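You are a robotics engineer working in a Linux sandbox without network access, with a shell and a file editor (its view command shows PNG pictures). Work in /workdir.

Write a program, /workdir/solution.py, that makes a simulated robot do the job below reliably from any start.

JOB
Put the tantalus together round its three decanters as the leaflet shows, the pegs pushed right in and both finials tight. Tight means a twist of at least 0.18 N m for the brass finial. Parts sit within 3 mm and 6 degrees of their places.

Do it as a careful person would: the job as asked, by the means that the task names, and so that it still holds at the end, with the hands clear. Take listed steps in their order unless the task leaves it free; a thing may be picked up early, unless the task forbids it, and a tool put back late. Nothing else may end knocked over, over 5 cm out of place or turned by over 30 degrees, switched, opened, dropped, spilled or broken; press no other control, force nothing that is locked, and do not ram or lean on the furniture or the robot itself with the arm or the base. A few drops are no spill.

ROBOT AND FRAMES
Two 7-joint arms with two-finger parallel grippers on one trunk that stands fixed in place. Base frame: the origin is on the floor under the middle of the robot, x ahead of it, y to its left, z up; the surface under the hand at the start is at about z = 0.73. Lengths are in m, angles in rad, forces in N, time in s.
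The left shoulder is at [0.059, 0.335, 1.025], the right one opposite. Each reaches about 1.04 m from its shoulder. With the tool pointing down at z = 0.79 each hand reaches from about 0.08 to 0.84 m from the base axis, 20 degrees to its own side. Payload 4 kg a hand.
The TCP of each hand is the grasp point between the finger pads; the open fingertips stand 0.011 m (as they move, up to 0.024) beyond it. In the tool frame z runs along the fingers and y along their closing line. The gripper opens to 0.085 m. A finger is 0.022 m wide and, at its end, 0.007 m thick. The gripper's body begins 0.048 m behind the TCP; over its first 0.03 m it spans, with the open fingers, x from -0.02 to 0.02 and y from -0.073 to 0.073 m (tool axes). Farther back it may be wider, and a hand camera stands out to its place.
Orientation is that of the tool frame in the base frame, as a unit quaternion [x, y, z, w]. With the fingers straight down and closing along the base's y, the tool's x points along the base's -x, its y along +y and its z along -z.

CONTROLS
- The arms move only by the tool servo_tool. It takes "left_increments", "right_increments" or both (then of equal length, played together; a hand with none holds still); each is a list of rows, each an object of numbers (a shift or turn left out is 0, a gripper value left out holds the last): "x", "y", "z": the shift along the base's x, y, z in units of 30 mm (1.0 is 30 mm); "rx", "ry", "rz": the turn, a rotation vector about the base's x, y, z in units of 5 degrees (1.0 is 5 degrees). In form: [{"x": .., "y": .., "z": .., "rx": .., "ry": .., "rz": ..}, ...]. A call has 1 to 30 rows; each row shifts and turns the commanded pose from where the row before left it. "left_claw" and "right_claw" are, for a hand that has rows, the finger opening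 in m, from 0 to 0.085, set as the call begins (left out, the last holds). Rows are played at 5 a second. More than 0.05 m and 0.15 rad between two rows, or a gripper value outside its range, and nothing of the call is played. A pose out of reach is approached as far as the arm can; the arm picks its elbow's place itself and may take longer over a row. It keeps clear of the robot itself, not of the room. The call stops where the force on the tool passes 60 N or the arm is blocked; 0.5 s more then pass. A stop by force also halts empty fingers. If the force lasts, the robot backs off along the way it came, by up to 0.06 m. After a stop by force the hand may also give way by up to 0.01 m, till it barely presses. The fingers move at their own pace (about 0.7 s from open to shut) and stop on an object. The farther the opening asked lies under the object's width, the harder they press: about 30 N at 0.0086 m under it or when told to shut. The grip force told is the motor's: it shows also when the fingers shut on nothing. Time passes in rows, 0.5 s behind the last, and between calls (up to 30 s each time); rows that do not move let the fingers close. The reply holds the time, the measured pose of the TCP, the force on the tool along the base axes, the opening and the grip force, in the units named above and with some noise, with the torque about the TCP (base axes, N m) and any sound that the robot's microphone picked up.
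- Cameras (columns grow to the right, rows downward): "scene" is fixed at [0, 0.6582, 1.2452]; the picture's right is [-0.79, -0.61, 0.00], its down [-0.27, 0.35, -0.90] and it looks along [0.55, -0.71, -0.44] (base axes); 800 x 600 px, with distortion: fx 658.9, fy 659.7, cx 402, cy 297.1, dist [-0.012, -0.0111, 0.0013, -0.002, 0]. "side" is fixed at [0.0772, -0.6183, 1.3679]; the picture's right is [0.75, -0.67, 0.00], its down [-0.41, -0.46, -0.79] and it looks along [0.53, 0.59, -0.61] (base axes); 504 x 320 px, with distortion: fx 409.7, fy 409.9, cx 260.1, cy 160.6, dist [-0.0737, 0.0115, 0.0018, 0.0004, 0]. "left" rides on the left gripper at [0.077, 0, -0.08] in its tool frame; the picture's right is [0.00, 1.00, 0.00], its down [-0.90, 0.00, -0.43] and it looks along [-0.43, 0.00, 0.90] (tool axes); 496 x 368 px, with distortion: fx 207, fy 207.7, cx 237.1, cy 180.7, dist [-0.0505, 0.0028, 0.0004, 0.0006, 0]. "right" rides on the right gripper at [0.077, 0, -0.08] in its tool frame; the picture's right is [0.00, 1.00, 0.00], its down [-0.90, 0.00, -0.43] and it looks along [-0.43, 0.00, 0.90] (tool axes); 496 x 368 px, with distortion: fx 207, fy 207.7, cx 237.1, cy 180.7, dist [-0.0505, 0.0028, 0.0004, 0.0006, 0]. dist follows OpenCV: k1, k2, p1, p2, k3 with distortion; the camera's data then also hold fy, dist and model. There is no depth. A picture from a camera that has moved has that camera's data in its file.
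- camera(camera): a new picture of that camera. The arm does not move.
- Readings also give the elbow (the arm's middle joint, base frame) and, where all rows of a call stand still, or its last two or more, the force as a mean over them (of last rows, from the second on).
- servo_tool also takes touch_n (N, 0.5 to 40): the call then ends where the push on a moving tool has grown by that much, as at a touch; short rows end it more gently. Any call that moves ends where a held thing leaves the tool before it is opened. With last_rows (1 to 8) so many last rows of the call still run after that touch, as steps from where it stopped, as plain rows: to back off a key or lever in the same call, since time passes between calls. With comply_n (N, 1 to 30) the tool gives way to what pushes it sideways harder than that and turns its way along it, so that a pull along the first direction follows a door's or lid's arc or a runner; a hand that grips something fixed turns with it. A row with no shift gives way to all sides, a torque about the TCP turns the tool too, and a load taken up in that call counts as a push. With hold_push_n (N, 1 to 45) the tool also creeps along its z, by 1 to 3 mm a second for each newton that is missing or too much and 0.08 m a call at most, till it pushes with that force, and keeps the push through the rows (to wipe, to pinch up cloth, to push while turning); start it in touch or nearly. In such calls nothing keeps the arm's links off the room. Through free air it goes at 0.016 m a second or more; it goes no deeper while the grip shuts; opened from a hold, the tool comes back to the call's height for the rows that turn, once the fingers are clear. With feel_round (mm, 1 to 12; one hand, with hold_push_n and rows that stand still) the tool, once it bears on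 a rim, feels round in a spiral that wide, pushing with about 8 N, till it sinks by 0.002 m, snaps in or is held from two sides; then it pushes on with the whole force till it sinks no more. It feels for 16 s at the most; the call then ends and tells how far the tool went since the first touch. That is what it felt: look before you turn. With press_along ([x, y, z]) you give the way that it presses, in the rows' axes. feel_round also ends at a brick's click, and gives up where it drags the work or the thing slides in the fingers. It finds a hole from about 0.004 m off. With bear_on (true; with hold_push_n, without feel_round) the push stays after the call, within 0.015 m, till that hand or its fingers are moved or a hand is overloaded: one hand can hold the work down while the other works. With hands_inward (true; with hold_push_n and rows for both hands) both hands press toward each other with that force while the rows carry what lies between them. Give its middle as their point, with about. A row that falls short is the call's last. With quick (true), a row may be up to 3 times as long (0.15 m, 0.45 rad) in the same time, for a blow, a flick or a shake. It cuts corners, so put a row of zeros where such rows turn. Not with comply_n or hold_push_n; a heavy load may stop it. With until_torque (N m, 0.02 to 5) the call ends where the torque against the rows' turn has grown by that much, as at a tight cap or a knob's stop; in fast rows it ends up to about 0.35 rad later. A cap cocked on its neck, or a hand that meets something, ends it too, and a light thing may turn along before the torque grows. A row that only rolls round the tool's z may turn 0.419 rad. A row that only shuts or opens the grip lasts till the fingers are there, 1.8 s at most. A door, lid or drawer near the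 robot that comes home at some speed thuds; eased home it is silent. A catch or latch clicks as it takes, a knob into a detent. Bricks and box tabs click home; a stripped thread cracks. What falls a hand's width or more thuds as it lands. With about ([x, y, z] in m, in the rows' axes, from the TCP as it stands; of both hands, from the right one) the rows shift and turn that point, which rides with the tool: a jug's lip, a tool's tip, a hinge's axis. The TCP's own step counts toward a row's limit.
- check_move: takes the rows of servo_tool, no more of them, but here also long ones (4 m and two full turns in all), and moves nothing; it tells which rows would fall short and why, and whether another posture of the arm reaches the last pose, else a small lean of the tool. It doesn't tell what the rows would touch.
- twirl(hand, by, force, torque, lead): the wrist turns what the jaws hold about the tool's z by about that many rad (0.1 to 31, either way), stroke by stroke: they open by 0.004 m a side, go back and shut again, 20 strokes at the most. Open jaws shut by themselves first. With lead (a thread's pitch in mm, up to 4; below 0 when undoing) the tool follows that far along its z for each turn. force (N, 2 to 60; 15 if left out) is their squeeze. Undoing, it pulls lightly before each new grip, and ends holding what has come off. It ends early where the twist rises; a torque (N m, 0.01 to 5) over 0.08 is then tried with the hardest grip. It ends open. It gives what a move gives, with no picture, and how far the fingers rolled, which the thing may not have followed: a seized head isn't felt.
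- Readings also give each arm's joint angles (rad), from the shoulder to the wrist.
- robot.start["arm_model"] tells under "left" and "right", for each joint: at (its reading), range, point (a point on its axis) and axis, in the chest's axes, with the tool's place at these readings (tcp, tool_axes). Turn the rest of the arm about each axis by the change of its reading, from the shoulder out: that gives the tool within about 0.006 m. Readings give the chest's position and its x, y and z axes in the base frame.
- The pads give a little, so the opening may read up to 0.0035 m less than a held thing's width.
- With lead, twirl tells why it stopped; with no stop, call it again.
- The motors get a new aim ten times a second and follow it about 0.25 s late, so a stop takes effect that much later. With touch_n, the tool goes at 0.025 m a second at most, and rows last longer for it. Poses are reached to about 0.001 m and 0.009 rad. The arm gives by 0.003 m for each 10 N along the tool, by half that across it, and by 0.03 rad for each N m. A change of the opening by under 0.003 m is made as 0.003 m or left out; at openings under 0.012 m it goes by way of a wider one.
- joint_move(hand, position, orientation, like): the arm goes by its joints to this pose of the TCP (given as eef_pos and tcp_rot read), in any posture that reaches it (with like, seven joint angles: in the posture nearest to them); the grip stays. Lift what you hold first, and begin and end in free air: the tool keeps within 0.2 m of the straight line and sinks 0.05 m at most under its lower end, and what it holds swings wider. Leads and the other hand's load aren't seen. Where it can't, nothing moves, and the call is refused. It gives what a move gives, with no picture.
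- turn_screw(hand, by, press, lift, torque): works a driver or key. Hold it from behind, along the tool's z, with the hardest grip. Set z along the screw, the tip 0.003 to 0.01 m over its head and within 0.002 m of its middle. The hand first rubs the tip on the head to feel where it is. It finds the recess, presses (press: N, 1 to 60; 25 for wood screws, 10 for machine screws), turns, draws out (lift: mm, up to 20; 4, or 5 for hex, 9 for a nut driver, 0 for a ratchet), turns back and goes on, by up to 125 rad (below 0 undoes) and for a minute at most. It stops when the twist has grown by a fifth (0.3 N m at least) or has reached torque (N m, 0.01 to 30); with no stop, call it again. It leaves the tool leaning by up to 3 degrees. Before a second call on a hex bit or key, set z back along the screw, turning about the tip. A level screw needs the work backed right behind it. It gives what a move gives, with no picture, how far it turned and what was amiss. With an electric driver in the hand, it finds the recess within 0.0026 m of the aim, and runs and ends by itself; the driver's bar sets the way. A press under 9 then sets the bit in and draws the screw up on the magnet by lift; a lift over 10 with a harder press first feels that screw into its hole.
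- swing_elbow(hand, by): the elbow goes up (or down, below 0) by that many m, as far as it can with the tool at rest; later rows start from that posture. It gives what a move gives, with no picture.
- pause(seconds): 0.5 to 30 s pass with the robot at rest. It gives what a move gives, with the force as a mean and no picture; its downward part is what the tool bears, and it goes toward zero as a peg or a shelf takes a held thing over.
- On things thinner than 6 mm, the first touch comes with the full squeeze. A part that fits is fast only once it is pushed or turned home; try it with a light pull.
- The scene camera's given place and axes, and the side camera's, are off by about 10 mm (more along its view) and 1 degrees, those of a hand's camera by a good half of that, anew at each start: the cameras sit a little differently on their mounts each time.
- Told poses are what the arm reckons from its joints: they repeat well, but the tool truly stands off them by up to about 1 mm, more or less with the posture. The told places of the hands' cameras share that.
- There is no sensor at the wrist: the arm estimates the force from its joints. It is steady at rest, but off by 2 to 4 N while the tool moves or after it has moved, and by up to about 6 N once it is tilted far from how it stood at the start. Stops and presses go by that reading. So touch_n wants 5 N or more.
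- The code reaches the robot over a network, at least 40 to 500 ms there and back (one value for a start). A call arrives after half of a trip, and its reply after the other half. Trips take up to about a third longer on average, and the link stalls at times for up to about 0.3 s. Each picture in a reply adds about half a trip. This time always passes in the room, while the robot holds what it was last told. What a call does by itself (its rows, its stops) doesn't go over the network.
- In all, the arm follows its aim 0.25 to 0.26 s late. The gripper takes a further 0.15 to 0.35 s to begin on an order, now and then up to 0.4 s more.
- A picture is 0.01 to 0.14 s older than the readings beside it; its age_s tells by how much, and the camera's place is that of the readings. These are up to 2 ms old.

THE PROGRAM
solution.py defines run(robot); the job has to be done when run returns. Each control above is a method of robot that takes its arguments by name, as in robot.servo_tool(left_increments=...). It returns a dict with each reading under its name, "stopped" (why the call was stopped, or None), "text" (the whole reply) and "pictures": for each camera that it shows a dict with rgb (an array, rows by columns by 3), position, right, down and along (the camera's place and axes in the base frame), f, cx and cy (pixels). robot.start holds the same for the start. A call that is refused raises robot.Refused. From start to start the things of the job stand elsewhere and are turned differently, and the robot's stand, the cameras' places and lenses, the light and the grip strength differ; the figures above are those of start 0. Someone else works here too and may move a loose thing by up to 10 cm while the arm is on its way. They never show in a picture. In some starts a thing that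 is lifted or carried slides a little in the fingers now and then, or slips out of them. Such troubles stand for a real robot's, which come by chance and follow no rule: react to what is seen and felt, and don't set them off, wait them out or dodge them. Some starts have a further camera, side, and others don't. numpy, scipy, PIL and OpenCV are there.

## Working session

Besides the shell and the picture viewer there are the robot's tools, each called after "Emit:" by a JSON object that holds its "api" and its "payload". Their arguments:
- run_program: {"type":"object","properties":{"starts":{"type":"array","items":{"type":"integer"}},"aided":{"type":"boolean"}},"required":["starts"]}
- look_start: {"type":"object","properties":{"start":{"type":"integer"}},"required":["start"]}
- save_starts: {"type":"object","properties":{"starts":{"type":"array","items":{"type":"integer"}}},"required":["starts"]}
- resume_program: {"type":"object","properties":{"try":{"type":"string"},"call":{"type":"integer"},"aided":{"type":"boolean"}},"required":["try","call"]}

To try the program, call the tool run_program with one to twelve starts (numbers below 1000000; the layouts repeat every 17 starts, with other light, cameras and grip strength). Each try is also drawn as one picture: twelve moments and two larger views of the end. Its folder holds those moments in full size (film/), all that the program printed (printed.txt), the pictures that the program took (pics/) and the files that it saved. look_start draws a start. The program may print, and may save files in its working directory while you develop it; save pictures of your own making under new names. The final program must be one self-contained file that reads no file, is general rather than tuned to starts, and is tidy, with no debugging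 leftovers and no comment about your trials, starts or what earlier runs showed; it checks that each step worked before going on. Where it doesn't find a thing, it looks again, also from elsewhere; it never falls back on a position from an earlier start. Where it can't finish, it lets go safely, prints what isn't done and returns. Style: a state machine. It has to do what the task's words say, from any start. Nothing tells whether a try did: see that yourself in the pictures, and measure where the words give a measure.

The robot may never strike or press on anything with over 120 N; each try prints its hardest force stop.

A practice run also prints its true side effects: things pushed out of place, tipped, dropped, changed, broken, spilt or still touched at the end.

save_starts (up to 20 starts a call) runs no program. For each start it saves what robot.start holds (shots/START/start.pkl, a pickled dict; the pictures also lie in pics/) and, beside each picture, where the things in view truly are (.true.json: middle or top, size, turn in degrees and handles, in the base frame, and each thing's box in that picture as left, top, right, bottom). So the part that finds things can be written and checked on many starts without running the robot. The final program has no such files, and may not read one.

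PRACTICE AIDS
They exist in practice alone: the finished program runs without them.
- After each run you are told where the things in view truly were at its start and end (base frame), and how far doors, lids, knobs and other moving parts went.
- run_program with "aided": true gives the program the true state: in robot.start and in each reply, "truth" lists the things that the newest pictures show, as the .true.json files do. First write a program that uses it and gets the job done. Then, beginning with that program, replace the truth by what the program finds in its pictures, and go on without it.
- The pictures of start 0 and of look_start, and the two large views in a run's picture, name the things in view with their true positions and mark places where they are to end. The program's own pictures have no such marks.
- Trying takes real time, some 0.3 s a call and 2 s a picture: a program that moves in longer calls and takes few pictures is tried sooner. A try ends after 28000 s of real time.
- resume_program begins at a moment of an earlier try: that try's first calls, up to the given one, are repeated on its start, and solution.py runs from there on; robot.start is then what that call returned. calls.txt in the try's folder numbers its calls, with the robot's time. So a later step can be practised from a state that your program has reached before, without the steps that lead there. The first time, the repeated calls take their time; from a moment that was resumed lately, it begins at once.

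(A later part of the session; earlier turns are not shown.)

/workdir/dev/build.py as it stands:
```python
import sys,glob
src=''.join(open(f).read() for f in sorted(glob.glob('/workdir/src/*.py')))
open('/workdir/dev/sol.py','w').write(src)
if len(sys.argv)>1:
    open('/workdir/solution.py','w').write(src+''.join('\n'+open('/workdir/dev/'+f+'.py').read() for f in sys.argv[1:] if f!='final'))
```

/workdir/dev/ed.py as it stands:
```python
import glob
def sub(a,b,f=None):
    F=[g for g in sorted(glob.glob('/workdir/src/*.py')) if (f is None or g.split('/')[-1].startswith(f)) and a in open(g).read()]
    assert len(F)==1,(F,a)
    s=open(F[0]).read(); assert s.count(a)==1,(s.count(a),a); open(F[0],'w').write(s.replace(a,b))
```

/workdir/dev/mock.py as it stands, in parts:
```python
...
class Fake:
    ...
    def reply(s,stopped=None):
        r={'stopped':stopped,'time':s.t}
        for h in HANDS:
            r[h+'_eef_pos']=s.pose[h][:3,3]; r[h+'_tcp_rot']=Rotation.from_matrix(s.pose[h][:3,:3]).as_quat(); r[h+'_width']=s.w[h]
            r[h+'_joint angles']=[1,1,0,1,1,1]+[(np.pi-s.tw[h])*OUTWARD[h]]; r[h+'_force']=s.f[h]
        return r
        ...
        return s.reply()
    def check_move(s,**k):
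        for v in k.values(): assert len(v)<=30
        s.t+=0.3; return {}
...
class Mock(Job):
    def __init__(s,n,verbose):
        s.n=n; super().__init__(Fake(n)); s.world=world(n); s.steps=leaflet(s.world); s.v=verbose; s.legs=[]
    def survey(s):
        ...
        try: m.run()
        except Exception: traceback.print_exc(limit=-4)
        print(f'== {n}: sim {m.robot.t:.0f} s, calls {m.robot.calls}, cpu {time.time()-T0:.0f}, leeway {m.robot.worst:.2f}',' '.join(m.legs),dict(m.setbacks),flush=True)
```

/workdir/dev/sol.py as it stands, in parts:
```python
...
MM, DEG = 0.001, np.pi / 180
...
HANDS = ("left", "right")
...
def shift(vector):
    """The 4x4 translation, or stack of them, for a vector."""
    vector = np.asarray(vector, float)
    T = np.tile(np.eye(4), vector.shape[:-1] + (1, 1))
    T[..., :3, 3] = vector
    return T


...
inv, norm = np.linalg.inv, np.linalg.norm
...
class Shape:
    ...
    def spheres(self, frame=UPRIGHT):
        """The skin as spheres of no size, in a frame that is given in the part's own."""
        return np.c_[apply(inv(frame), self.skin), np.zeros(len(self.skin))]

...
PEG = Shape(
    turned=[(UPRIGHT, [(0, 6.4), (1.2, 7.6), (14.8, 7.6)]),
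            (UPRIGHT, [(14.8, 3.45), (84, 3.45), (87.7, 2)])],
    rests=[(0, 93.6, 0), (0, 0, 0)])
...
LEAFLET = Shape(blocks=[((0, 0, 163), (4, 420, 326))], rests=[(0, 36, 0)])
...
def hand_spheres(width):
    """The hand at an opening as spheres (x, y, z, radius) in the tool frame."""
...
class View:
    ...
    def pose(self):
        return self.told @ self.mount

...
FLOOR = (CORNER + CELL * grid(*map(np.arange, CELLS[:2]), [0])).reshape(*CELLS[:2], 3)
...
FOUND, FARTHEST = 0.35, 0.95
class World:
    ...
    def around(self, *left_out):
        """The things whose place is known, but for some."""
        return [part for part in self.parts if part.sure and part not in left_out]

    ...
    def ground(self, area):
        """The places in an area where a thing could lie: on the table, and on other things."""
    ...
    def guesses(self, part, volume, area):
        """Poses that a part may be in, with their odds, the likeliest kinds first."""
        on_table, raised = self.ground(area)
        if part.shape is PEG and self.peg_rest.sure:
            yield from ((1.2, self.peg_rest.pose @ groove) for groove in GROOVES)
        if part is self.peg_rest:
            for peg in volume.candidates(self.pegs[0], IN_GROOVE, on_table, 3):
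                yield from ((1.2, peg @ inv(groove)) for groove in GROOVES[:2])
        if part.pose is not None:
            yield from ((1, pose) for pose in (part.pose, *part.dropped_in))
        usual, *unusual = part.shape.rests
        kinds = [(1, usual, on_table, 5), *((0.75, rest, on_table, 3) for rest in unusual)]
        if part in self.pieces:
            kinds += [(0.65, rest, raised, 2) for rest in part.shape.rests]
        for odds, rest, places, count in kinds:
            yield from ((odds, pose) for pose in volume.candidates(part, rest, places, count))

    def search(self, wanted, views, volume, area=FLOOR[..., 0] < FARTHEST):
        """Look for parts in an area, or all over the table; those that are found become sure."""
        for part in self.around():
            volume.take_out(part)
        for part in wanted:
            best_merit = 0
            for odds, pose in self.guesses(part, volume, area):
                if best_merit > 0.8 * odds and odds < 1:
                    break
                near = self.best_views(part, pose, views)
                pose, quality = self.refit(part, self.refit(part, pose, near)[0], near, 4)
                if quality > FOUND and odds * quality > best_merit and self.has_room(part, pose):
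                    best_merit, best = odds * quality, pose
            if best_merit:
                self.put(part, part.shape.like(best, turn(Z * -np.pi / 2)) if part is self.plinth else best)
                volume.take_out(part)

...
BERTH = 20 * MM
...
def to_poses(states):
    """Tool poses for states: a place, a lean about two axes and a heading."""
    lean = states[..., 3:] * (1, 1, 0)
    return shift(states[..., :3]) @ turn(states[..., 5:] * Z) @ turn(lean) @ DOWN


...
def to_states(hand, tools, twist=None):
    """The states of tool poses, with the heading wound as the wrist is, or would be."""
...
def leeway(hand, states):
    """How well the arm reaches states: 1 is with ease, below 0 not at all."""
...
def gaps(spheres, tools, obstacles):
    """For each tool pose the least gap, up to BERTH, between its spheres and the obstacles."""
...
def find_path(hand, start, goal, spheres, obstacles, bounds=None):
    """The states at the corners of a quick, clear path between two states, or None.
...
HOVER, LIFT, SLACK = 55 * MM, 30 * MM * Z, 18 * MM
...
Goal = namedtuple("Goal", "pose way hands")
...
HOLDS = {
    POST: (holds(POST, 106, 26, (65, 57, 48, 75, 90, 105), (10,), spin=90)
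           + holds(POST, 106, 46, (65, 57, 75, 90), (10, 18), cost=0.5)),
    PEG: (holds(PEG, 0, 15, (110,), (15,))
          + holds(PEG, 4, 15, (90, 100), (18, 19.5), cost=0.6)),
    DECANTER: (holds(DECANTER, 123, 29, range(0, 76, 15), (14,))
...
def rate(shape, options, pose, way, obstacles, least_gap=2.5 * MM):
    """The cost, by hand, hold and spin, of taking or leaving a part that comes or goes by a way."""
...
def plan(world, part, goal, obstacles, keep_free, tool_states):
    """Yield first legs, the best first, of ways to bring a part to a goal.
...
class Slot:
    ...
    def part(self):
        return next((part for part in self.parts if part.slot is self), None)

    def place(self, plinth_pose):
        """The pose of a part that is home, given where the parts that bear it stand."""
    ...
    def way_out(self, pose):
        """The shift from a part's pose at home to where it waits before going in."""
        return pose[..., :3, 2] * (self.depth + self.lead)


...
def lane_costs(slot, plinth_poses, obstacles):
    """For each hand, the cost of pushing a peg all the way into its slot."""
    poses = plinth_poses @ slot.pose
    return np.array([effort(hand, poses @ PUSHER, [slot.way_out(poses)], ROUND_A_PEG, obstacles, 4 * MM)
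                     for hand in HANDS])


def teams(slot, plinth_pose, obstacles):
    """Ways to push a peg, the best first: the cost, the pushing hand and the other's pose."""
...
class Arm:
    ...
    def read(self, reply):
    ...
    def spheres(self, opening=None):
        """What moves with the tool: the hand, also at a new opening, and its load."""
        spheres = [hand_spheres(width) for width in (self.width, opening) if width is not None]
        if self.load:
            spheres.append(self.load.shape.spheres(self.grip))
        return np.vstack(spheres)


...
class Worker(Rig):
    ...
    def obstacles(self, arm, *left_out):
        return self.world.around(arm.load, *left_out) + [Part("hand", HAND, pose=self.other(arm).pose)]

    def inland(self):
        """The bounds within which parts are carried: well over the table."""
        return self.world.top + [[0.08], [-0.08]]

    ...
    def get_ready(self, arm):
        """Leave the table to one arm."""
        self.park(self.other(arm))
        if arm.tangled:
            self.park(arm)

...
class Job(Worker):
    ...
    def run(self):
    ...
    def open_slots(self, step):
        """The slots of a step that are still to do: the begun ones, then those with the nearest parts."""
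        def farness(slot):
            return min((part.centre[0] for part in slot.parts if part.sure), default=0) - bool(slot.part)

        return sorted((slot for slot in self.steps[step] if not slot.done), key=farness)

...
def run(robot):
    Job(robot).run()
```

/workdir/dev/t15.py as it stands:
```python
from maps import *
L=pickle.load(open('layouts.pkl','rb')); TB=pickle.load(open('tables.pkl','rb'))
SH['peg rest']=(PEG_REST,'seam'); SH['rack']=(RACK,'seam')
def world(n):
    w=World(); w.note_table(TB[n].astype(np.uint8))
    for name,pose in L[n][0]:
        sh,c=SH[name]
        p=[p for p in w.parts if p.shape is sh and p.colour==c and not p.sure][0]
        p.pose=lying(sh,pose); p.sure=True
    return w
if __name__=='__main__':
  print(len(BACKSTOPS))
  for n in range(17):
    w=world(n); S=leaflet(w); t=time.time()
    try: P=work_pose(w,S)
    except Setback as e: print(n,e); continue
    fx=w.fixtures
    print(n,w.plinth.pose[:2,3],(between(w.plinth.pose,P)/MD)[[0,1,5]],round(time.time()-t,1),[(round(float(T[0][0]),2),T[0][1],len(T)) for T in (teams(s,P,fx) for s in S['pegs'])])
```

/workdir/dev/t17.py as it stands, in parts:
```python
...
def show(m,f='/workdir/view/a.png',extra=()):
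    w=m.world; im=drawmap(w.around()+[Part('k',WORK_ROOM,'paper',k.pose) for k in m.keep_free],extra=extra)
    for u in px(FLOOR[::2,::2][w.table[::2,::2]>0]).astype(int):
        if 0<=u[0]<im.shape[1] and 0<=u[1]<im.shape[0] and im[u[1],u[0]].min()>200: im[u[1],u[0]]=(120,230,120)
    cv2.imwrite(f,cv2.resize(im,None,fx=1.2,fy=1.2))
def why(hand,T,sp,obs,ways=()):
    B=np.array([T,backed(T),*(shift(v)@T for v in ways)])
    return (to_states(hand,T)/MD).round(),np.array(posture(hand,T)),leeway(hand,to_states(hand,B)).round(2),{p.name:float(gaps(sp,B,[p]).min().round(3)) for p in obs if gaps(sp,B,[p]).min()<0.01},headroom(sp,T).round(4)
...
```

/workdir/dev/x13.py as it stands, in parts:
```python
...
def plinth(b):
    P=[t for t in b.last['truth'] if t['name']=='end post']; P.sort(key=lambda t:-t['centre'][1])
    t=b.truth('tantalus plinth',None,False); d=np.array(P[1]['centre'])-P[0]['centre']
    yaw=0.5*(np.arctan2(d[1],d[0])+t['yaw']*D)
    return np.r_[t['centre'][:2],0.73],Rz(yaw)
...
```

```bash
cd /workdir/dev && python3 - <<'E'
from ed import sub
sub("on_table, raised = self.ground(area)","on_table, raised = self.ground(area & (part.shape is LEAFLET or FLOOR[..., 0] < FARTHEST))")
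sub("area=FLOOR[..., 0] < FARTHEST):","area=True):")
E
cd .. && python3 dev/build.py hook && cd dev && (OMP_NUM_THREADS=1 python3 mock.py 0 1 2 3 4 5 6 7 8 > /tmp/m1.txt 2>&1 & OMP_NUM_THREADS=1 python3 mock.py 9 10 11 12 13 14 15 16 > /tmp/m2.txt 2>&1; wait; cat /tmp/m1.txt /tmp/m2.txt | grep -v together)
```

```text
Traceback (most recent call last):
  File "/workdir/dev/sol.py", line 1563, in get_ready
    self.park(self.other(arm))
    ~~~~~~~~~^^^^^^^^^^^^^^^^^
  File "/workdir/dev/sol.py", line 1550, in park
    if not arm.tangled and (stride(between(arm.pose, parked)) < 20 * MM or self.try_travel(arm, parked)):
                                                                           ~~~~~~~~~~~~~~~^^^^^^^^^^^^^
  File "/workdir/dev/sol.py", line 1535, in try_travel
    self.call("swing_elbow", hand=arm.hand, by=0.3)
    ~~~~~~~~~^^^^^^^^^^^^^^^^^^^^^^^^^^^^^^^^^^^^^^
  File "/workdir/dev/sol.py", line 1377, in call
    reply = getattr(self.robot, control)(**arguments)
            ~~~~~~~^^^^^^^^^^^^^^^^^^^^^
AttributeError: 'Fake' object has no attribute 'swing_elbow'
== 0: sim 0 s, calls 0, cpu 2, leeway 1.00  {}
Traceback (most recent call last):
  File "/workdir/dev/sol.py", line 1563, in get_ready
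    self.park(self.other(arm))
    ~~~~~~~~~^^^^^^^^^^^^^^^^^
  File "/workdir/dev/sol.py", line 1550, in park
    if not arm.tangled and (stride(between(arm.pose, parked)) < 20 * MM or self.try_travel(arm, parked)):
                                                                           ~~~~~~~~~~~~~~~^^^^^^^^^^^^^
  File "/workdir/dev/sol.py", line 1535, in try_travel
    self.call("swing_elbow", hand=arm.hand, by=0.3)
    ~~~~~~~~~^^^^^^^^^^^^^^^^^^^^^^^^^^^^^^^^^^^^^^
  File "/workdir/dev/sol.py", line 1377, in call
    reply = getattr(self.robot, control)(**arguments)
            ~~~~~~~^^^^^^^^^^^^^^^^^^^^^
AttributeError: 'Fake' object has no attribute 'swing_elbow'
== 1: sim 0 s, calls 0, cpu 1, leeway 1.00  {}
Traceback (most recent call last):
  File "/workdir/dev/sol.py", line 825, in follow_up
    close = self.refit(part, part.pose, views, 3, near)
  File "/workdir/dev/sol.py", line 816, in refit
    pose, share = fit_edges(views, part.shape, pose, firmness, others, reach, mounts)
                  ~~~~~~~~~^^^^^^^^^^^^^^^^^^^^^^^^^^^^^^^^^^^^^^^^^^^^^^^^^^^^^^^^^^
  File "/workdir/dev/sol.py", line 550, in fit_edges
    trace = Trace(view, shape, now @ back, others, reach + 3 if sliding else 5)
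  File "/workdir/dev/sol.py", line 478, in __init__
    eye = view.pose[:3, 3]
          ^^^^^^^^^
AttributeError: 'NoneType' object has no attribute 'pose'
== 2: sim 13 s, calls 3, cpu 1, leeway -0.08 barR* {}
Traceback (most recent call last):
  File "/workdir/dev/sol.py", line 1563, in get_ready
    self.park(self.other(arm))
    ~~~~~~~~~^^^^^^^^^^^^^^^^^
  File "/workdir/dev/sol.py", line 1550, in park
    if not arm.tangled and (stride(between(arm.pose, parked)) < 20 * MM or self.try_travel(arm, parked)):
                                                                           ~~~~~~~~~~~~~~~^^^^^^^^^^^^^
  File "/workdir/dev/sol.py", line 1535, in try_travel
    self.call("swing_elbow", hand=arm.hand, by=0.3)
    ~~~~~~~~~^^^^^^^^^^^^^^^^^^^^^^^^^^^^^^^^^^^^^^
  File "/workdir/dev/sol.py", line 1377, in call
    reply = getattr(self.robot, control)(**arguments)
            ~~~~~~~^^^^^^^^^^^^^^^^^^^^^
AttributeError: 'Fake' object has no attribute 'swing_elbow'
== 3: sim 0 s, calls 0, cpu 1, leeway 1.00  {}
Traceback (most recent call last):
  File "/workdir/dev/sol.py", line 1563, in get_ready
    self.park(self.other(arm))
    ~~~~~~~~~^^^^^^^^^^^^^^^^^
  File "/workdir/dev/sol.py", line 1550, in park
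    if not arm.tangled and (stride(between(arm.pose, parked)) < 20 * MM or self.try_travel(arm, parked)):
                                                                           ~~~~~~~~~~~~~~~^^^^^^^^^^^^^
  File "/workdir/dev/sol.py", line 1535, in try_travel
    self.call("swing_elbow", hand=arm.hand, by=0.3)
    ~~~~~~~~~^^^^^^^^^^^^^^^^^^^^^^^^^^^^^^^^^^^^^^
  File "/workdir/dev/sol.py", line 1377, in call
    reply = getattr(self.robot, control)(**arguments)
            ~~~~~~~^^^^^^^^^^^^^^^^^^^^^
AttributeError: 'Fake' object has no attribute 'swing_elbow'
== 4: sim 0 s, calls 0, cpu 1, leeway 1.00  {}
Traceback (most recent call last):
  File "/workdir/dev/sol.py", line 1563, in get_ready
    self.park(self.other(arm))
    ~~~~~~~~~^^^^^^^^^^^^^^^^^
  File "/workdir/dev/sol.py", line 1550, in park
    if not arm.tangled and (stride(between(arm.pose, parked)) < 20 * MM or self.try_travel(arm, parked)):
                                                                           ~~~~~~~~~~~~~~~^^^^^^^^^^^^^
  File "/workdir/dev/sol.py", line 1535, in try_travel
    self.call("swing_elbow", hand=arm.hand, by=0.3)
    ~~~~~~~~~^^^^^^^^^^^^^^^^^^^^^^^^^^^^^^^^^^^^^^
  File "/workdir/dev/sol.py", line 1377, in call
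    reply = getattr(self.robot, control)(**arguments)
            ~~~~~~~^^^^^^^^^^^^^^^^^^^^^
AttributeError: 'Fake' object has no attribute 'swing_elbow'
== 5: sim 0 s, calls 0, cpu 1, leeway 1.00  {}
Traceback (most recent call last):
  File "/workdir/dev/sol.py", line 825, in follow_up
    close = self.refit(part, part.pose, views, 3, near)
  File "/workdir/dev/sol.py", line 816, in refit
    pose, share = fit_edges(views, part.shape, pose, firmness, others, reach, mounts)
                  ~~~~~~~~~^^^^^^^^^^^^^^^^^^^^^^^^^^^^^^^^^^^^^^^^^^^^^^^^^^^^^^^^^^
  File "/workdir/dev/sol.py", line 550, in fit_edges
    trace = Trace(view, shape, now @ back, others, reach + 3 if sliding else 5)
  File "/workdir/dev/sol.py", line 478, in __init__
    eye = view.pose[:3, 3]
          ^^^^^^^^^
AttributeError: 'NoneType' object has no attribute 'pose'
== 6: sim 14 s, calls 3, cpu 1, leeway 0.13 barR* {}
Traceback (most recent call last):
  File "/workdir/dev/sol.py", line 1563, in get_ready
    self.park(self.other(arm))
    ~~~~~~~~~^^^^^^^^^^^^^^^^^
  File "/workdir/dev/sol.py", line 1550, in park
    if not arm.tangled and (stride(between(arm.pose, parked)) < 20 * MM or self.try_travel(arm, parked)):
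                                                                           ~~~~~~~~~~~~~~~^^^^^^^^^^^^^
  File "/workdir/dev/sol.py", line 1535, in try_travel
    self.call("swing_elbow", hand=arm.hand, by=0.3)
    ~~~~~~~~~^^^^^^^^^^^^^^^^^^^^^^^^^^^^^^^^^^^^^^
  File "/workdir/dev/sol.py", line 1377, in call
    reply = getattr(self.robot, control)(**arguments)
            ~~~~~~~^^^^^^^^^^^^^^^^^^^^^
AttributeError: 'Fake' object has no attribute 'swing_elbow'
== 7: sim 0 s, calls 0, cpu 1, leeway 1.00  {}
Traceback (most recent call last):
  File "/workdir/dev/sol.py", line 1563, in get_ready
    self.park(self.other(arm))
    ~~~~~~~~~^^^^^^^^^^^^^^^^^
  File "/workdir/dev/sol.py", line 1550, in park
    if not arm.tangled and (stride(between(arm.pose, parked)) < 20 * MM or self.try_travel(arm, parked)):
                                                                           ~~~~~~~~~~~~~~~^^^^^^^^^^^^^
  File "/workdir/dev/sol.py", line 1535, in try_travel
    self.call("swing_elbow", hand=arm.hand, by=0.3)
    ~~~~~~~~~^^^^^^^^^^^^^^^^^^^^^^^^^^^^^^^^^^^^^^
  File "/workdir/dev/sol.py", line 1377, in call
    reply = getattr(self.robot, control)(**arguments)
            ~~~~~~~^^^^^^^^^^^^^^^^^^^^^
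AttributeError: 'Fake' object has no attribute 'swing_elbow'
== 8: sim 0 s, calls 0, cpu 1, leeway 1.00  {}
Traceback (most recent call last):
  File "/workdir/dev/sol.py", line 1563, in get_ready
    self.park(self.other(arm))
    ~~~~~~~~~^^^^^^^^^^^^^^^^^
  File "/workdir/dev/sol.py", line 1550, in park
    if not arm.tangled and (stride(between(arm.pose, parked)) < 20 * MM or self.try_travel(arm, parked)):
                                                                           ~~~~~~~~~~~~~~~^^^^^^^^^^^^^
  File "/workdir/dev/sol.py", line 1535, in try_travel
    self.call("swing_elbow", hand=arm.hand, by=0.3)
    ~~~~~~~~~^^^^^^^^^^^^^^^^^^^^^^^^^^^^^^^^^^^^^^
  File "/workdir/dev/sol.py", line 1377, in call
    reply = getattr(self.robot, control)(**arguments)
            ~~~~~~~^^^^^^^^^^^^^^^^^^^^^
AttributeError: 'Fake' object has no attribute 'swing_elbow'
== 9: sim 0 s, calls 0, cpu 1, leeway 1.00  {}
Traceback (most recent call last):
  File "/workdir/dev/sol.py", line 1563, in get_ready
    self.park(self.other(arm))
    ~~~~~~~~~^^^^^^^^^^^^^^^^^
  File "/workdir/dev/sol.py", line 1550, in park
    if not arm.tangled and (stride(between(arm.pose, parked)) < 20 * MM or self.try_travel(arm, parked)):
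                                                                           ~~~~~~~~~~~~~~~^^^^^^^^^^^^^
  File "/workdir/dev/sol.py", line 1535, in try_travel
    self.call("swing_elbow", hand=arm.hand, by=0.3)
    ~~~~~~~~~^^^^^^^^^^^^^^^^^^^^^^^^^^^^^^^^^^^^^^
  File "/workdir/dev/sol.py", line 1377, in call
    reply = getattr(self.robot, control)(**arguments)
            ~~~~~~~^^^^^^^^^^^^^^^^^^^^^
AttributeError: 'Fake' object has no attribute 'swing_elbow'
== 10: sim 0 s, calls 0, cpu 1, leeway 1.00  {}
Traceback (most recent call last):
  File "/workdir/dev/sol.py", line 1563, in get_ready
    self.park(self.other(arm))
    ~~~~~~~~~^^^^^^^^^^^^^^^^^
  File "/workdir/dev/sol.py", line 1550, in park
    if not arm.tangled and (stride(between(arm.pose, parked)) < 20 * MM or self.try_travel(arm, parked)):
                                                                           ~~~~~~~~~~~~~~~^^^^^^^^^^^^^
  File "/workdir/dev/sol.py", line 1535, in try_travel
    self.call("swing_elbow", hand=arm.hand, by=0.3)
    ~~~~~~~~~^^^^^^^^^^^^^^^^^^^^^^^^^^^^^^^^^^^^^^
  File "/workdir/dev/sol.py", line 1377, in call
    reply = getattr(self.robot, control)(**arguments)
            ~~~~~~~^^^^^^^^^^^^^^^^^^^^^
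AttributeError: 'Fake' object has no attribute 'swing_elbow'
== 11: sim 0 s, calls 0, cpu 1, leeway 1.00  {}
Traceback (most recent call last):
  File "/workdir/dev/sol.py", line 825, in follow_up
    close = self.refit(part, part.pose, views, 3, near)
  File "/workdir/dev/sol.py", line 816, in refit
    pose, share = fit_edges(views, part.shape, pose, firmness, others, reach, mounts)
                  ~~~~~~~~~^^^^^^^^^^^^^^^^^^^^^^^^^^^^^^^^^^^^^^^^^^^^^^^^^^^^^^^^^^
  File "/workdir/dev/sol.py", line 550, in fit_edges
    trace = Trace(view, shape, now @ back, others, reach + 3 if sliding else 5)
  File "/workdir/dev/sol.py", line 478, in __init__
    eye = view.pose[:3, 3]
          ^^^^^^^^^
AttributeError: 'NoneType' object has no attribute 'pose'
== 12: sim 13 s, calls 3, cpu 1, leeway 0.11 barR* {}
Traceback (most recent call last):
  File "/workdir/dev/sol.py", line 825, in follow_up
    close = self.refit(part, part.pose, views, 3, near)
  File "/workdir/dev/sol.py", line 816, in refit
    pose, share = fit_edges(views, part.shape, pose, firmness, others, reach, mounts)
                  ~~~~~~~~~^^^^^^^^^^^^^^^^^^^^^^^^^^^^^^^^^^^^^^^^^^^^^^^^^^^^^^^^^^
  File "/workdir/dev/sol.py", line 550, in fit_edges
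    trace = Trace(view, shape, now @ back, others, reach + 3 if sliding else 5)
  File "/workdir/dev/sol.py", line 478, in __init__
    eye = view.pose[:3, 3]
          ^^^^^^^^^
AttributeError: 'NoneType' object has no attribute 'pose'
== 13: sim 13 s, calls 3, cpu 1, leeway 0.08 barR* {}
Traceback (most recent call last):
  File "/workdir/dev/sol.py", line 1563, in get_ready
    self.park(self.other(arm))
    ~~~~~~~~~^^^^^^^^^^^^^^^^^
  File "/workdir/dev/sol.py", line 1550, in park
    if not arm.tangled and (stride(between(arm.pose, parked)) < 20 * MM or self.try_travel(arm, parked)):
                                                                           ~~~~~~~~~~~~~~~^^^^^^^^^^^^^
  File "/workdir/dev/sol.py", line 1535, in try_travel
    self.call("swing_elbow", hand=arm.hand, by=0.3)
    ~~~~~~~~~^^^^^^^^^^^^^^^^^^^^^^^^^^^^^^^^^^^^^^
  File "/workdir/dev/sol.py", line 1377, in call
    reply = getattr(self.robot, control)(**arguments)
            ~~~~~~~^^^^^^^^^^^^^^^^^^^^^
AttributeError: 'Fake' object has no attribute 'swing_elbow'
== 14: sim 0 s, calls 0, cpu 1, leeway 1.00  {}
Traceback (most recent call last):
  File "/workdir/dev/sol.py", line 825, in follow_up
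    close = self.refit(part, part.pose, views, 3, near)
  File "/workdir/dev/sol.py", line 816, in refit
    pose, share = fit_edges(views, part.shape, pose, firmness, others, reach, mounts)
                  ~~~~~~~~~^^^^^^^^^^^^^^^^^^^^^^^^^^^^^^^^^^^^^^^^^^^^^^^^^^^^^^^^^^
  File "/workdir/dev/sol.py", line 550, in fit_edges
    trace = Trace(view, shape, now @ back, others, reach + 3 if sliding else 5)
  File "/workdir/dev/sol.py", line 478, in __init__
    eye = view.pose[:3, 3]
          ^^^^^^^^^
AttributeError: 'NoneType' object has no attribute 'pose'
== 15: sim 13 s, calls 3, cpu 1, leeway -0.29 barR* {}
Traceback (most recent call last):
  File "/workdir/dev/sol.py", line 825, in follow_up
    close = self.refit(part, part.pose, views, 3, near)
  File "/workdir/dev/sol.py", line 816, in refit
    pose, share = fit_edges(views, part.shape, pose, firmness, others, reach, mounts)
                  ~~~~~~~~~^^^^^^^^^^^^^^^^^^^^^^^^^^^^^^^^^^^^^^^^^^^^^^^^^^^^^^^^^^
  File "/workdir/dev/sol.py", line 550, in fit_edges
    trace = Trace(view, shape, now @ back, others, reach + 3 if sliding else 5)
  File "/workdir/dev/sol.py", line 478, in __init__
    eye = view.pose[:3, 3]
          ^^^^^^^^^
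AttributeError: 'NoneType' object has no attribute 'pose'
== 16: sim 19 s, calls 4, cpu 1, leeway 0.22 barR* {}
```

```bash
cd /workdir/dev && python3 - <<'E'
s=open('mock.py').read()
s=s.replace("    def check_move(s,**k):","    def swing_elbow(s,**k): return s.reply()\n    def check_move(s,**k):")
s=s.replace("s.v=verbose; s.legs=[]","s.v=verbose; s.legs=[]; s.world.follow_up=lambda part,*a:(part.pose,1)")
s=s.replace("traceback.print_exc(limit=-4)","print(traceback.format_exc(limit=-1)[-200:])")
open('mock.py','w').write(s)
E
cat > mockall.sh <<'E'
cd /workdir/dev; (OMP_NUM_THREADS=1 python3 mock.py 0 1 2 3 4 5 6 7 8 > /tmp/m1.txt 2>&1 & OMP_NUM_THREADS=1 python3 mock.py 9 10 11 12 13 14 15 16 > /tmp/m2.txt 2>&1; wait; cat /tmp/m1.txt /tmp/m2.txt | grep -v together | cut -c1-260 | head -50)
E
bash mockall.sh
```

```text
== 0: sim 940 s, calls 222, cpu 20, leeway 0.01 barR* posR posR* posR stoR* stoR* pegL pegL decL decL decL stoR stoR stoL barR finL finR {}
decanters: the hands don't get at the green decanter
decanters: the hands don't get at the green decanter
== 1: sim 1026 s, calls 244, cpu 69, leeway 0.03 barR* posR posR stoR* finR* pegL stoL* pegL decL decL decR* decR stoR stoR stoL barR finR* finL finR {'decanters': 2}
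decanters: the hands don't get at the green decanter
== 2: sim 1011 s, calls 245, cpu 51, leeway -0.08 barR* posR posR* posL decR* pegL stoR* finR* pegL decR decL decR* decR stoR stoR stoR barR finR* finR finR {'decanters': 1}
== 3: sim 963 s, calls 223, cpu 18, leeway 0.09 barR* posR posR* posL decR* pegR pegL decR decL decR stoR stoL stoL barR finR finL* finR {}
== 4: sim 983 s, calls 229, cpu 22, leeway -0.01 barR* posR posR* posR pegL finR* pegL decL decL decL stoL stoR stoL barR finR* finL finR {}
Not done: 1 of the pegs, 3 of the decanters, 3 of the stoppers, 1 of the bar, 2 of the finials
== 5: sim 1261 s, calls 392, cpu 27, leeway 0.09 barR* posR* posR posR stoR* stoR* pegL pegR* pegR* pegR* pegR* pegR* pegR* pegR* pegR* pegR* pegR* pegR* pegR* pegR* pegR* pegR* pegR* pegR* pegR* pegR* pegR* pegR* pegR* pegR* pegR* pegR* pegR* pegR* pegR* pegR
== 6: sim 954 s, calls 225, cpu 17, leeway 0.11 barR* posR posR* posR stoR* pegL pegL decL decL decR stoR stoR stoR barR finR* finL finR {}
== 7: sim 881 s, calls 204, cpu 17, leeway -0.36 barR* posR posR* posR pegL pegL decL decL decL stoR stoR stoR barR finL finR {}
== 8: sim 961 s, calls 228, cpu 26, leeway 0.07 barR* posR posR* posR stoR* stoL* pegL pegL decL decL decL* decL stoR stoR stoR barR finL finR {}
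pegs: the hands don't get at the peg
== 9: sim 954 s, calls 222, cpu 30, leeway -0.09 barR* posR posR* posL stoR* stoR* pegR pegL decL decL decL stoR stoR stoR barR finL finR {'pegs': 1}
== 10: sim 945 s, calls 221, cpu 12, leeway -0.26 barR* posR posR* posR stoR* pegR stoR* pegL decL decL decL stoR stoL stoR barR finL finR {}
== 11: sim 914 s, calls 211, cpu 12, leeway -0.01 barR* posR posR* posR pegL finR* pegL decL decL decR stoR stoR stoL barR finR finR {}
== 12: sim 1015 s, calls 246, cpu 15, leeway 0.01 barR* posR posR* posL decR* stoR* pegL finL* pegL decR decL decL stoL stoL stoR barR finL* finL finR* finR {}
== 13: sim 947 s, calls 223, cpu 16, leeway 0.04 barR* posR posR* posR stoR* pegR stoR* pegL decL decL decL stoR stoL stoR barR finL finR {}
== 14: sim 1012 s, calls 237, cpu 23, leeway -0.32 barR* posR posR* posR stoR* decL* stoR* pegR finR* pegL decL decL decL stoL stoR stoR barR finL finR {}
== 15: sim 975 s, calls 231, cpu 21, leeway -0.29 barR* posR posR* posR decR* pegL finR* finR* pegL decR decL decR stoR stoR stoL barR finR finR {}
== 16: sim 954 s, calls 223, cpu 23, leeway 0.10 barR* posR posR* posR stoR* pegL pegL decL decL decL* decR stoR stoL stoL barR finL finR {}
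```

```bash
cd /workdir/dev && cat t17.py | head -50; OMP_NUM_THREADS=1 python3 mock.py v 5 2>&1 | cut -c1-200 | head -16
```

```text
from mock import *
import mock
def show(m,f='/workdir/view/a.png',extra=()):
    w=m.world; im=drawmap(w.around()+[Part('k',WORK_ROOM,'paper',k.pose) for k in m.keep_free],extra=extra)
    for u in px(FLOOR[::2,::2][w.table[::2,::2]>0]).astype(int):
        if 0<=u[0]<im.shape[1] and 0<=u[1]<im.shape[0] and im[u[1],u[0]].min()>200: im[u[1],u[0]]=(120,230,120)
    cv2.imwrite(f,cv2.resize(im,None,fx=1.2,fy=1.2))
def why(hand,T,sp,obs,ways=()):
    B=np.array([T,backed(T),*(shift(v)@T for v in ways)])
    return (to_states(hand,T)/MD).round(),np.array(posture(hand,T)),leeway(hand,to_states(hand,B)).round(2),{p.name:float(gaps(sp,B,[p]).min().round(3)) for p in obs if gaps(sp,B,[p]).min()<0.01},headroom(sp,T).round(4)
if __name__=='__main__':
  mock.T0=time.time(); m=Mock(15,True)
  m.make_room(); m.make_room(); m.posts(); show(m)
  w=m.world
  slot=m.open_slots('posts')[0]; home=slot.place(w.plinth.pose); part=[p for p in w.posts if not p.slot][0]
  for h,o in enumerate(HOLDS[POST][:10]):
    for k,s in enumerate(POST.spins):
        T=home@s@o.pose
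        if T[0,2]>0: print(h,k,*why('right',T,hand_spheres(o.width+SLACK),w.around(part),[LIFT]))
  take bar right [777. -90. 789.  15.  -0. 273.] -> [ 607. -675.  789.   15.   -0.  270.] stop 4 1
  take post right [ 715. -282.  763.    0.    0.  186.] -> [ 505. -526.  763.    0.    0.   90.] stop 33 2
  take post right [ 678. -377.  763.    0.  -15.  185.] -> [654.  56. 846.   0.  75. 180.]  58 2
  take post right [ 505. -531.  761.   -0.   33.  270.] -> [ 656. -200.  849.    0.  -57.  360.]  86 3
  take blue stopper right [476.  32. 778.   0.   0. 210.] -> [ 505. -450.  778.    0.    0.  210.] stop 140 5
  take green stopper right [542.  39. 778.   0.   0. 315.] -> [ 520. -540.  778.    0.    0.  300.] stop 166 6
  take peg left [486. -32. 760.   0. -20.   0.] -> [547.  28. 763.  15. -20.  -3.]  197 6
  take peg right [495. -88. 764.   0.  -0. 180.] -> [ 487. -251.  756.    0.   -4.  150.] stop 301 12
  take peg right [ 487. -251.  756.    0.    4.  330.] -> [ 524. -762.  756.    0.    4.  240.] stop 325 13
  take peg right [ 524. -762.  758.    0.    4.  240.] -> [ 487. -251.  758.    0.    4.  330.] stop 354 13
  take peg right [ 487. -251.  758.    0.   -4.  150.] -> [ 524. -762.  758.    0.   -4.   60.] stop 378 13
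  take peg right [ 524. -762.  756.    0.   -4.   60.] -> [ 487. -251.  756.    0.   -4.  150.] stop 406 14
  take peg right [ 487. -251.  756.    0.    4.  330.] -> [ 524. -762.  756.    0.    4.  240.] stop 430 14
  take peg right [ 524. -762.  758.    0.    4.  240.] -> [ 487. -251.  758.    0.    4.  330.] stop 460 15
  take peg right [ 487. -251.  758.    0.   -4.  150.] -> [ 524. -762.  758.    0.   -4.   60.] stop 483 15
  take peg right [ 524. -762.  756.    0.   -4.   60.] -> [ 487. -251.  756.    0.   -4.  150.] stop 512 16
```

```bash
cd /workdir/dev && cat > t31.py <<'E'
from t17 import *
mock.T0=time.time(); m=Mock(5,False)
class Stop(Exception): pass
_t=Mock.take
def take(s,arm,part,leg):
    if part.shape is PEG and leg.stop is not None: raise Stop
    _t(s,arm,part,leg)
Mock.take=take
try: m.run()
except Stop: pass
w=m.world; show(m)
slot=m.open_slots('pegs')[0]; home=slot.place(w.plinth.pose); part=[p for p in w.pegs if not p.slot][0]
print('plinth',w.plinth.pose[:3,3],[(round(float(c),2),h) for c,h,_ in teams(slot,w.plinth.pose,w.around(w.plinth))][:40:4])
print(lane_costs(slot,w.plinth.pose[None],w.around(w.plinth)))
stop_short = home[:3, 2] * min(slot.short, 0); goal=Goal(shift(stop_short) @ home, slot.way_out(home) - stop_short, HANDS)
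a=rate(PEG,HOLDS[PEG],part.pose,LIFT,w.around(part),1.5*MM).min(-1); b=rate(PEG,HOLDS[PEG],goal.pose,goal.way,w.around(part)).min(-1)
np.set_printoptions(precision=2); print(a,b,[round(h.cost,2) for h in HOLDS[PEG]],sep='\n')
for h,o in enumerate(HOLDS[PEG]):
  T=part.pose@PEG.spins@o.pose; k=T[:,2,2].argmin()
  print(h,*why('left',T[k],hand_spheres(o.width+SLACK),w.around(part),[LIFT]))
E
OMP_NUM_THREADS=1 python3 t31.py 2>&1 | cut -c1-220 | head -40
```

```text
plinth [ 0.63 -0.1   0.73] [(0.65, 'left'), (0.69, 'left'), (0.7, 'left'), (0.78, 'left'), (1.08, 'left'), (1.28, 'left'), (1.43, 'left'), (1.63, 'left'), (2.04, 'left')]
[[0.64]
 [ inf]]
[[0.82 0.82 1.35 1.27 1.27 1.27 1.35 1.27 1.27 1.27]
 [ inf  inf 1.35 1.27 1.27 1.27 1.35 1.27 1.27 1.27]]
[[0.58  inf 0.64 0.62  inf  inf  inf  inf  inf  inf]
 [ inf  inf 0.25 0.2  0.07 0.03 0.25 0.2  0.07 0.03]]
[np.float64(0.0), 0.0, np.float64(0.74), np.float64(0.89), 0.6, 0.75, 0.74, 0.89, np.float64(0.6), np.float64(0.75)]
0 [486. -88. 760.   0. -20.   0.] [ 0.53 -0.92  0.56  1.37] [0.68 0.86 0.8 ] {'peg rest': 0.005} 0.0049
1 [486. -88. 760.   0.  20. 180.] [ 0.53 -0.92  0.56  4.51] [0.68 0.86 0.8 ] {'peg rest': 0.005} 0.0049
2 [492. -88. 764.   0. -10.   0.] [ 0.57 -0.84  0.73  0.98] [1. 1. 1.] {'peg rest': 0.002} 0.0088
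3 [492. -88. 765.   0. -10.   0.] [ 0.57 -0.84  0.73  0.98] [1. 1. 1.] {'peg rest': 0.002} 0.0103
4 [495. -88. 764.   0.  -0. 180.] [ 0.61 -0.77  0.95  3.91] [1. 1. 1.] {'peg rest': 0.002} 0.01
5 [495. -88. 765.   0.  -0. 180.] [ 0.61 -0.77  0.95  3.91] [1. 1. 1.] {'peg rest': 0.002} 0.0115
6 [492. -88. 764.   0.  10. 180.] [ 0.57 -0.84  0.73  4.12] [1. 1. 1.] {'peg rest': 0.002} 0.0088
7 [492. -88. 765.   0.  10. 180.] [ 0.57 -0.84  0.73  4.12] [1. 1. 1.] {'peg rest': 0.002} 0.0103
8 [495. -88. 764.   0.  -0.   0.] [ 0.61 -0.77  0.95  0.77] [1. 1. 1.] {'peg rest': 0.002} 0.01
9 [495. -88. 765.   0.  -0.   0.] [ 0.61 -0.77  0.95  0.77] [1. 1. 1.] {'peg rest': 0.002} 0.0115
```

View /workdir/view/a.png

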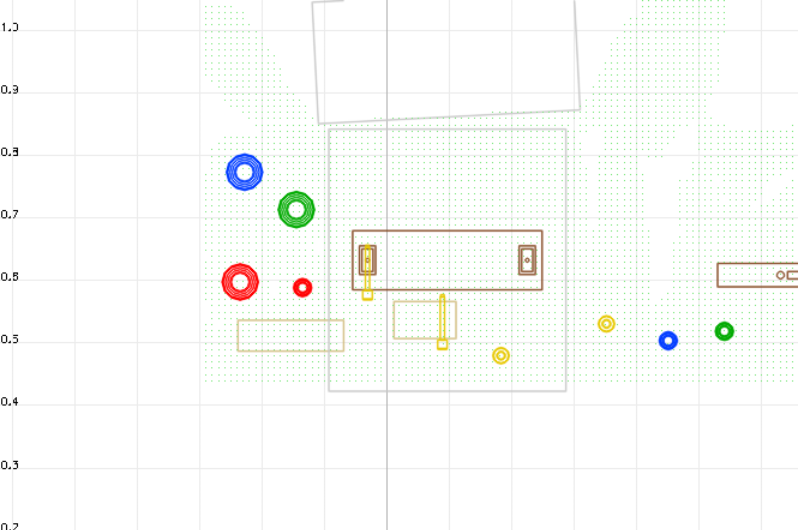

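```bash
cd /workdir/dev && cat >> t31.py <<'E'
print('-----')
import itertools
for leg in itertools.islice(plan(w,part,Goal(goal.pose,goal.way,{'left'}),w.around(part),m.keep_free,[a.state for a in m.arms.values()]),5):
    arm=m.arms[leg.hand]; m.get_ready(arm); way=goal.way if leg.stop is None else LIFT
    take, leave = (to_states(arm.hand, tool) for tool in (leg.take, leg.leave))
    hover, lifted, before = (state + np.r_[by, 0, 0, 0] for state, by in ((take, -HOVER * leg.take[:3, 2]), (take, LIFT), (leave, way)))
    laden = np.vstack([hand_spheres(leg.width), part.shape.spheres(inv(part.pose) @ leg.take)])
    there = find_path(arm.hand, arm.state, hover, arm.spheres(leg.width + SLACK), m.obstacles(arm))
    on=find_path(arm.hand, lifted, before, laden, m.obstacles(arm, part), m.inland())
    on2=find_path(arm.hand, lifted, before, laden, m.obstacles(arm, part))
    print(leg.hand,leg.hold,leg.stop is None,(lifted/MD).round(),(before/MD).round(),there is not None,on is not None,on2 is not None and (on2/MD).round(), m.inland())
    print('   ',{p.name:round(float(gaps(laden,to_poses(before),[p])),4) for p in m.obstacles(arm,part) if gaps(laden,to_poses(before),[p])<0.019},leeway(arm.hand,np.array([lifted,before])))
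E
OMP_NUM_THREADS=1 python3 t31.py 2>&1 | cut -c1-220 | sed -n '/-----/,$p' | head -50
```

```text
-----
left 0 True [486. -88. 790.   0. -20.   0.] [ 485. -224.  764.   -0.  -20.    0.] True False [[ 486.  -88.  790.    0.  -20.    0.]
 [ 472. -224.  801.    0.  -20.    0.]
 [ 485. -224.  764.   -0.  -20.    0.]] [[ 0.52 -0.82]
 [ 1.04  0.22]]
    {'plinth': 0.0085, 'finial': 0.0143} [0.8 1. ]
left 0 True [486. -88. 790.   0. -20.   0.] [ 485. -224.  764.   -0.  -20.    0.] True False [[ 486.  -88.  790.    0.  -20.    0.]
 [ 472. -224.  801.    0.  -20.    0.]
 [ 485. -224.  764.   -0.  -20.    0.]] [[ 0.52 -0.82]
 [ 1.04  0.22]]
    {'plinth': 0.0085, 'finial': 0.0143} [0.8 1. ]
left 2 True [492. -88. 794.   0. -10.   0.] [ 491. -219.  767.  -15.  -10.    1.] True False [[ 492.  -88.  794.    0.  -10.    0.]
 [ 484. -209.  805.  -15.  -10.    1.]
 [ 491. -219.  767.  -15.  -10.    1.]] [[ 0.52 -0.82]
 [ 1.04  0.22]]
    {'plinth': 0.0085, 'finial': 0.0118} [1.   0.81]
left 3 True [492. -88. 795.   0. -10.   0.] [ 491. -219.  768.  -15.  -10.    1.] True False [[ 492.  -88.  795.    0.  -10.    0.]
 [ 484. -209.  806.  -15.  -10.    1.]
 [ 491. -219.  768.  -15.  -10.    1.]] [[ 0.52 -0.82]
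 [ 1.04  0.22]]
    {'plinth': 0.0085, 'finial': 0.0126} [1.   0.81]
right 8 False [495. -83. 793. -15.  -0. 360.] [ 487. -251.  786.    0.    4.  330.] True True [[ 495.  -83.  793.  -15.   -0.  360.]
 [ 487. -251.  816.    0.    4.  330.]
 [ 487. -251.  786.    0.    4.  330.]] [[ 0.52 -0.82]
 [ 1.04  0.22]]
    {} [1.   0.94]
```

```bash
cd /workdir/dev && python3 - <<'E'
from ed import sub
sub("""        nodes[:, :2] = nodes[:, :2].clip(np.minimum(bounds[0], ends[:, :2].min(0)),
                                         np.maximum(bounds[1], ends[:, :2].max(0)))""","""        nodes[:, :2] = nodes[:, :2].clip(np.minimum(bounds[0], ends[:, :2].min(0) - BERTH),
                                         np.maximum(bounds[1], ends[:, :2].max(0) + BERTH))""")
E
cd .. && python3 dev/build.py hook && cd dev && cat > t32.py <<'E'
from t17 import *
import itertools
mock.T0=time.time(); m=Mock(int(sys.argv[1]),False)
class Stop(Exception): pass
_b=Mock.bring; last=[]
def bring(s,part,goal=None,waiting=()):
    try: return _b(s,part,goal,waiting)
    except Setback as e: print(e); last[:]=[part,goal,waiting]; part.sure=True; part.snags-=1; raise Stop
Mock.bring=bring
try: m.run()
except Stop: pass
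w=m.world; show(m); part,goal,waiting=last
np.set_printoptions(precision=2)
H=HOLDS[part.shape]
a=rate(part.shape,H,part.pose,LIFT,w.around(part),1.5*MM).min(-1); print(part.centre,[p.name for p in waiting]); print(a)
print(rate(part.shape,H,part.pose,LIFT,[],1.5*MM).min(-1))
if goal: print(rate(part.shape,H,goal.pose,goal.way,w.around(part)).min(-1))
for leg in itertools.islice(plan(w,part,goal,w.around(part),m.keep_free,[a.state for a in m.arms.values()]),6):
    arm=m.arms[leg.hand]; m.get_ready(arm); way=goal.way if leg.stop is None else LIFT
    take, leave = (to_states(arm.hand, tool) for tool in (leg.take, leg.leave))
    hover, lifted, before = (state + np.r_[by, 0, 0, 0] for state, by in ((take, -HOVER * leg.take[:3, 2]), (take, LIFT), (leave, way)))
    laden = np.vstack([hand_spheres(leg.width), part.shape.spheres(inv(part.pose) @ leg.take)])
    there = find_path(arm.hand, arm.state, hover, arm.spheres(leg.width + SLACK), m.obstacles(arm))
    on=find_path(arm.hand, lifted, before, laden, m.obstacles(arm, part), m.inland())
    on2=find_path(arm.hand, lifted, before, laden, m.obstacles(arm, part))
    print(leg.hand,leg.hold,leg.stop is None,(lifted/MD).round(),(before/MD).round(),there is not None,on is not None,on2 is not None)
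    for s in (lifted,before): print('   ',{p.name:round(float(gaps(laden,to_poses(s),[p])),4) for p in m.obstacles(arm,part) if gaps(laden,to_poses(s),[p])<0.019},leeway(arm.hand,s))
E
for n in 1 2 9; do OMP_NUM_THREADS=1 python3 t32.py $n 2>&1 | cut -c1-200 | head -28; cp ../view/a.png /tmp/map$n.png; done
```

```text
the hands don't get at the green decanter
[0.8 0.2 0.8] []
[[ inf 0.   0.   0.   0.   0.13 0.24 0.   0.   0.   0.   0.    inf 0.    inf  inf 0.  ]
 [ inf  inf 0.47 0.01 0.57  inf  inf 0.57 0.22 0.28  inf 1.34  inf 1.8   inf  inf 0.49]]
[[ inf 0.   0.   0.   0.   0.13 0.24 0.   0.   0.   0.   0.    inf 0.    inf  inf 0.  ]
 [ inf  inf 0.28 0.   0.57  inf  inf 0.57 0.   0.28  inf 0.31  inf 0.    inf  inf 0.31]]
[[0.56 0.11 0.24 0.24 0.51 0.32 0.18 0.51 0.23 0.24 0.11  inf  inf  inf  inf  inf  inf]
 [0.18 0.   0.24  inf 0.   0.   0.   0.5  0.28  inf 0.    inf  inf  inf  inf  inf  inf]]
left 1 True [790. 200. 895.   0. -30.  30.] [623. -21. 911.   0. -30.  48.] True False False
    {} 1.0
    {'plinth': 0.0123, 'post': 0.0152, 'red decanter': 0.016} 0.8716491591786262
left 10 True [790. 200. 895.  -0.  30. 210.] [623. -21. 911.   0.  30. 228.] True False False
    {} 1.0
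    {'plinth': 0.0123, 'post': 0.0152, 'red decanter': 0.016} 0.871649159178628
right 8 True [782. 203. 887.   0. -75. 360.] [614. -20. 903.   0. -75. 378.] True False False
    {} 0.680393900131691
    {'plinth': 0.0123, 'post': 0.0152, 'red decanter': 0.016} 1.0
left 2 True [784. 200. 890.   0. -60.  15.] [616. -20. 906.   0. -60.  18.] True False False
    {} 0.8587617992902685
    {'plinth': 0.0123, 'post': 0.014, 'red decanter': 0.0144} 1.0
left 7 True [787. 198. 893.   0. -45.  30.] [619. -21. 909.   0. -45.  33.] True False False
    {} 1.0
    {'plinth': 0.0123, 'post': 0.0142, 'red decanter': 0.0144} 1.0
right 7 True [789. 196. 893.  -0. -45.  45.] [623. -25. 909.  -0. -45.  63.] True False False
    {} 0.5238759796735508
    {'plinth': 0.0123, 'post': 0.0152, 'red decanter': 0.016} 0.7528067819956864
the hands don't get at the green decanter
[0.82 0.12 0.8 ] []
[[ inf 0.   0.   0.   0.   1.34 1.48 0.   0.   0.   0.   0.    inf 0.    inf  inf 0.  ]
 [ inf  inf 0.02 0.   0.38  inf  inf 0.38 0.   0.02  inf 0.03  inf 0.    inf  inf 0.03]]
[[ inf 0.   0.   0.   0.   1.34 1.48 0.   0.   0.   0.   0.    inf 0.    inf  inf 0.  ]
 [ inf  inf 0.02 0.   0.38  inf  inf 0.38 0.   0.02  inf 0.03  inf 0.    inf  inf 0.03]]
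[[ inf 0.1  0.24 0.38 0.51 0.6  0.37 0.51 0.23 0.24 0.1   inf  inf  inf  inf  inf  inf]
 [0.   0.   0.24  inf 0.   0.   0.   0.38 0.44  inf 0.    inf  inf  inf  inf  inf  inf]]
left 1 True [811. 117. 895.   0. -30.  15.] [603. -93. 911.  -0. -30.  34.] True False False
    {} 0.98161819361182
    {'plinth': 0.0123, 'post': 0.0152, 'red decanter': 0.016} 0.8210601607513431
left 10 True [811. 117. 895.   0.  30. 195.] [603. -93. 911.  -0.  30. 214.] True False False
    {} 0.9816181936118162
    {'plinth': 0.0123, 'post': 0.0152, 'red decanter': 0.016} 0.821060160751345
left 2 True [806. 116. 890.   0. -60.  15.] [597. -90. 906.   0. -60.   4.] True False False
    {} 0.9405386861653224
    {'plinth': 0.0123, 'post': 0.014, 'red decanter': 0.0144} 1.0
left 7 True [809. 114. 893.   0. -45.  30.] [601. -95. 909.  -0. -45.  34.] True False False
    {} 1.0
    {'plinth': 0.0123, 'post': 0.0152, 'red decanter': 0.016} 1.0
left 9 True [806. 116. 890.   0.  60. 195.] [597. -90. 906.   0.  60. 184.] True False False
    {} 0.9405386861653214
    {'plinth': 0.0123, 'post': 0.014, 'red decanter': 0.0144} 1.0
right 2 True [806. 119. 890.   0. -60. 360.] [597. -90. 906.   0. -60. 364.] True False False
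    {} 0.9059962842507054
    {'plinth': 0.0123, 'post': 0.014, 'red decanter': 0.016} 1.0
the hands don't get at the peg
[ 0.39 -0.04  0.75] []
[[1.27 1.27 1.35 1.27 1.27 1.27 1.35 1.27 1.27 1.27]
 [1.78 1.78 1.35 1.27 1.27 1.27 1.35 1.27 1.27 1.27]]
[[0.61 0.61 0.   0.   0.   0.   0.   0.   0.   0.  ]
 [1.12 1.12 0.   0.   0.   0.   0.   0.   0.   0.  ]]
[[0.   0.88 0.   0.   0.49 0.48  inf  inf  inf  inf]
 [0.29 1.17 0.   0.   0.03 0.02 0.   0.   0.03 0.02]]
left 0 True [336. -38. 790.   0. -20.   0.] [ 429. -142.  763.   15.  -20.   -3.] False True True
    {} 0.4847275427976832
    {'plinth': 0.0085} 1.0
left 0 True [336. -38. 790.   0. -20.   0.] [ 429. -142.  763.   15.  -20.   -3.] False True True
    {} 0.4847275427976832
    {'plinth': 0.0085} 1.0
left 1 True [336. -38. 790.   0.  20. 180.] [ 429. -142.  763.  -15.   20.  177.] False True True
    {} 0.4847275427976826
    {'plinth': 0.0085} 1.0
left 2 True [342. -43. 793.  15. -10.  -1.] [ 435. -138.  767.   -0.  -10.    0.] False True True
    {} 1.0
    {'plinth': 0.0085} 1.0
left 3 True [342. -43. 795.  15. -10.  -1.] [ 435. -138.  769.   -0.  -10.    0.] False True True
    {} 1.0
    {'plinth': 0.0085} 1.0
left 5 True [345. -43. 795. -15.  -0. 180.] [ 438. -128.  766.   30.   -0.  180.] False True True
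    {} 1.0
    {'plinth': 0.0084} 0.4472760843898348
```

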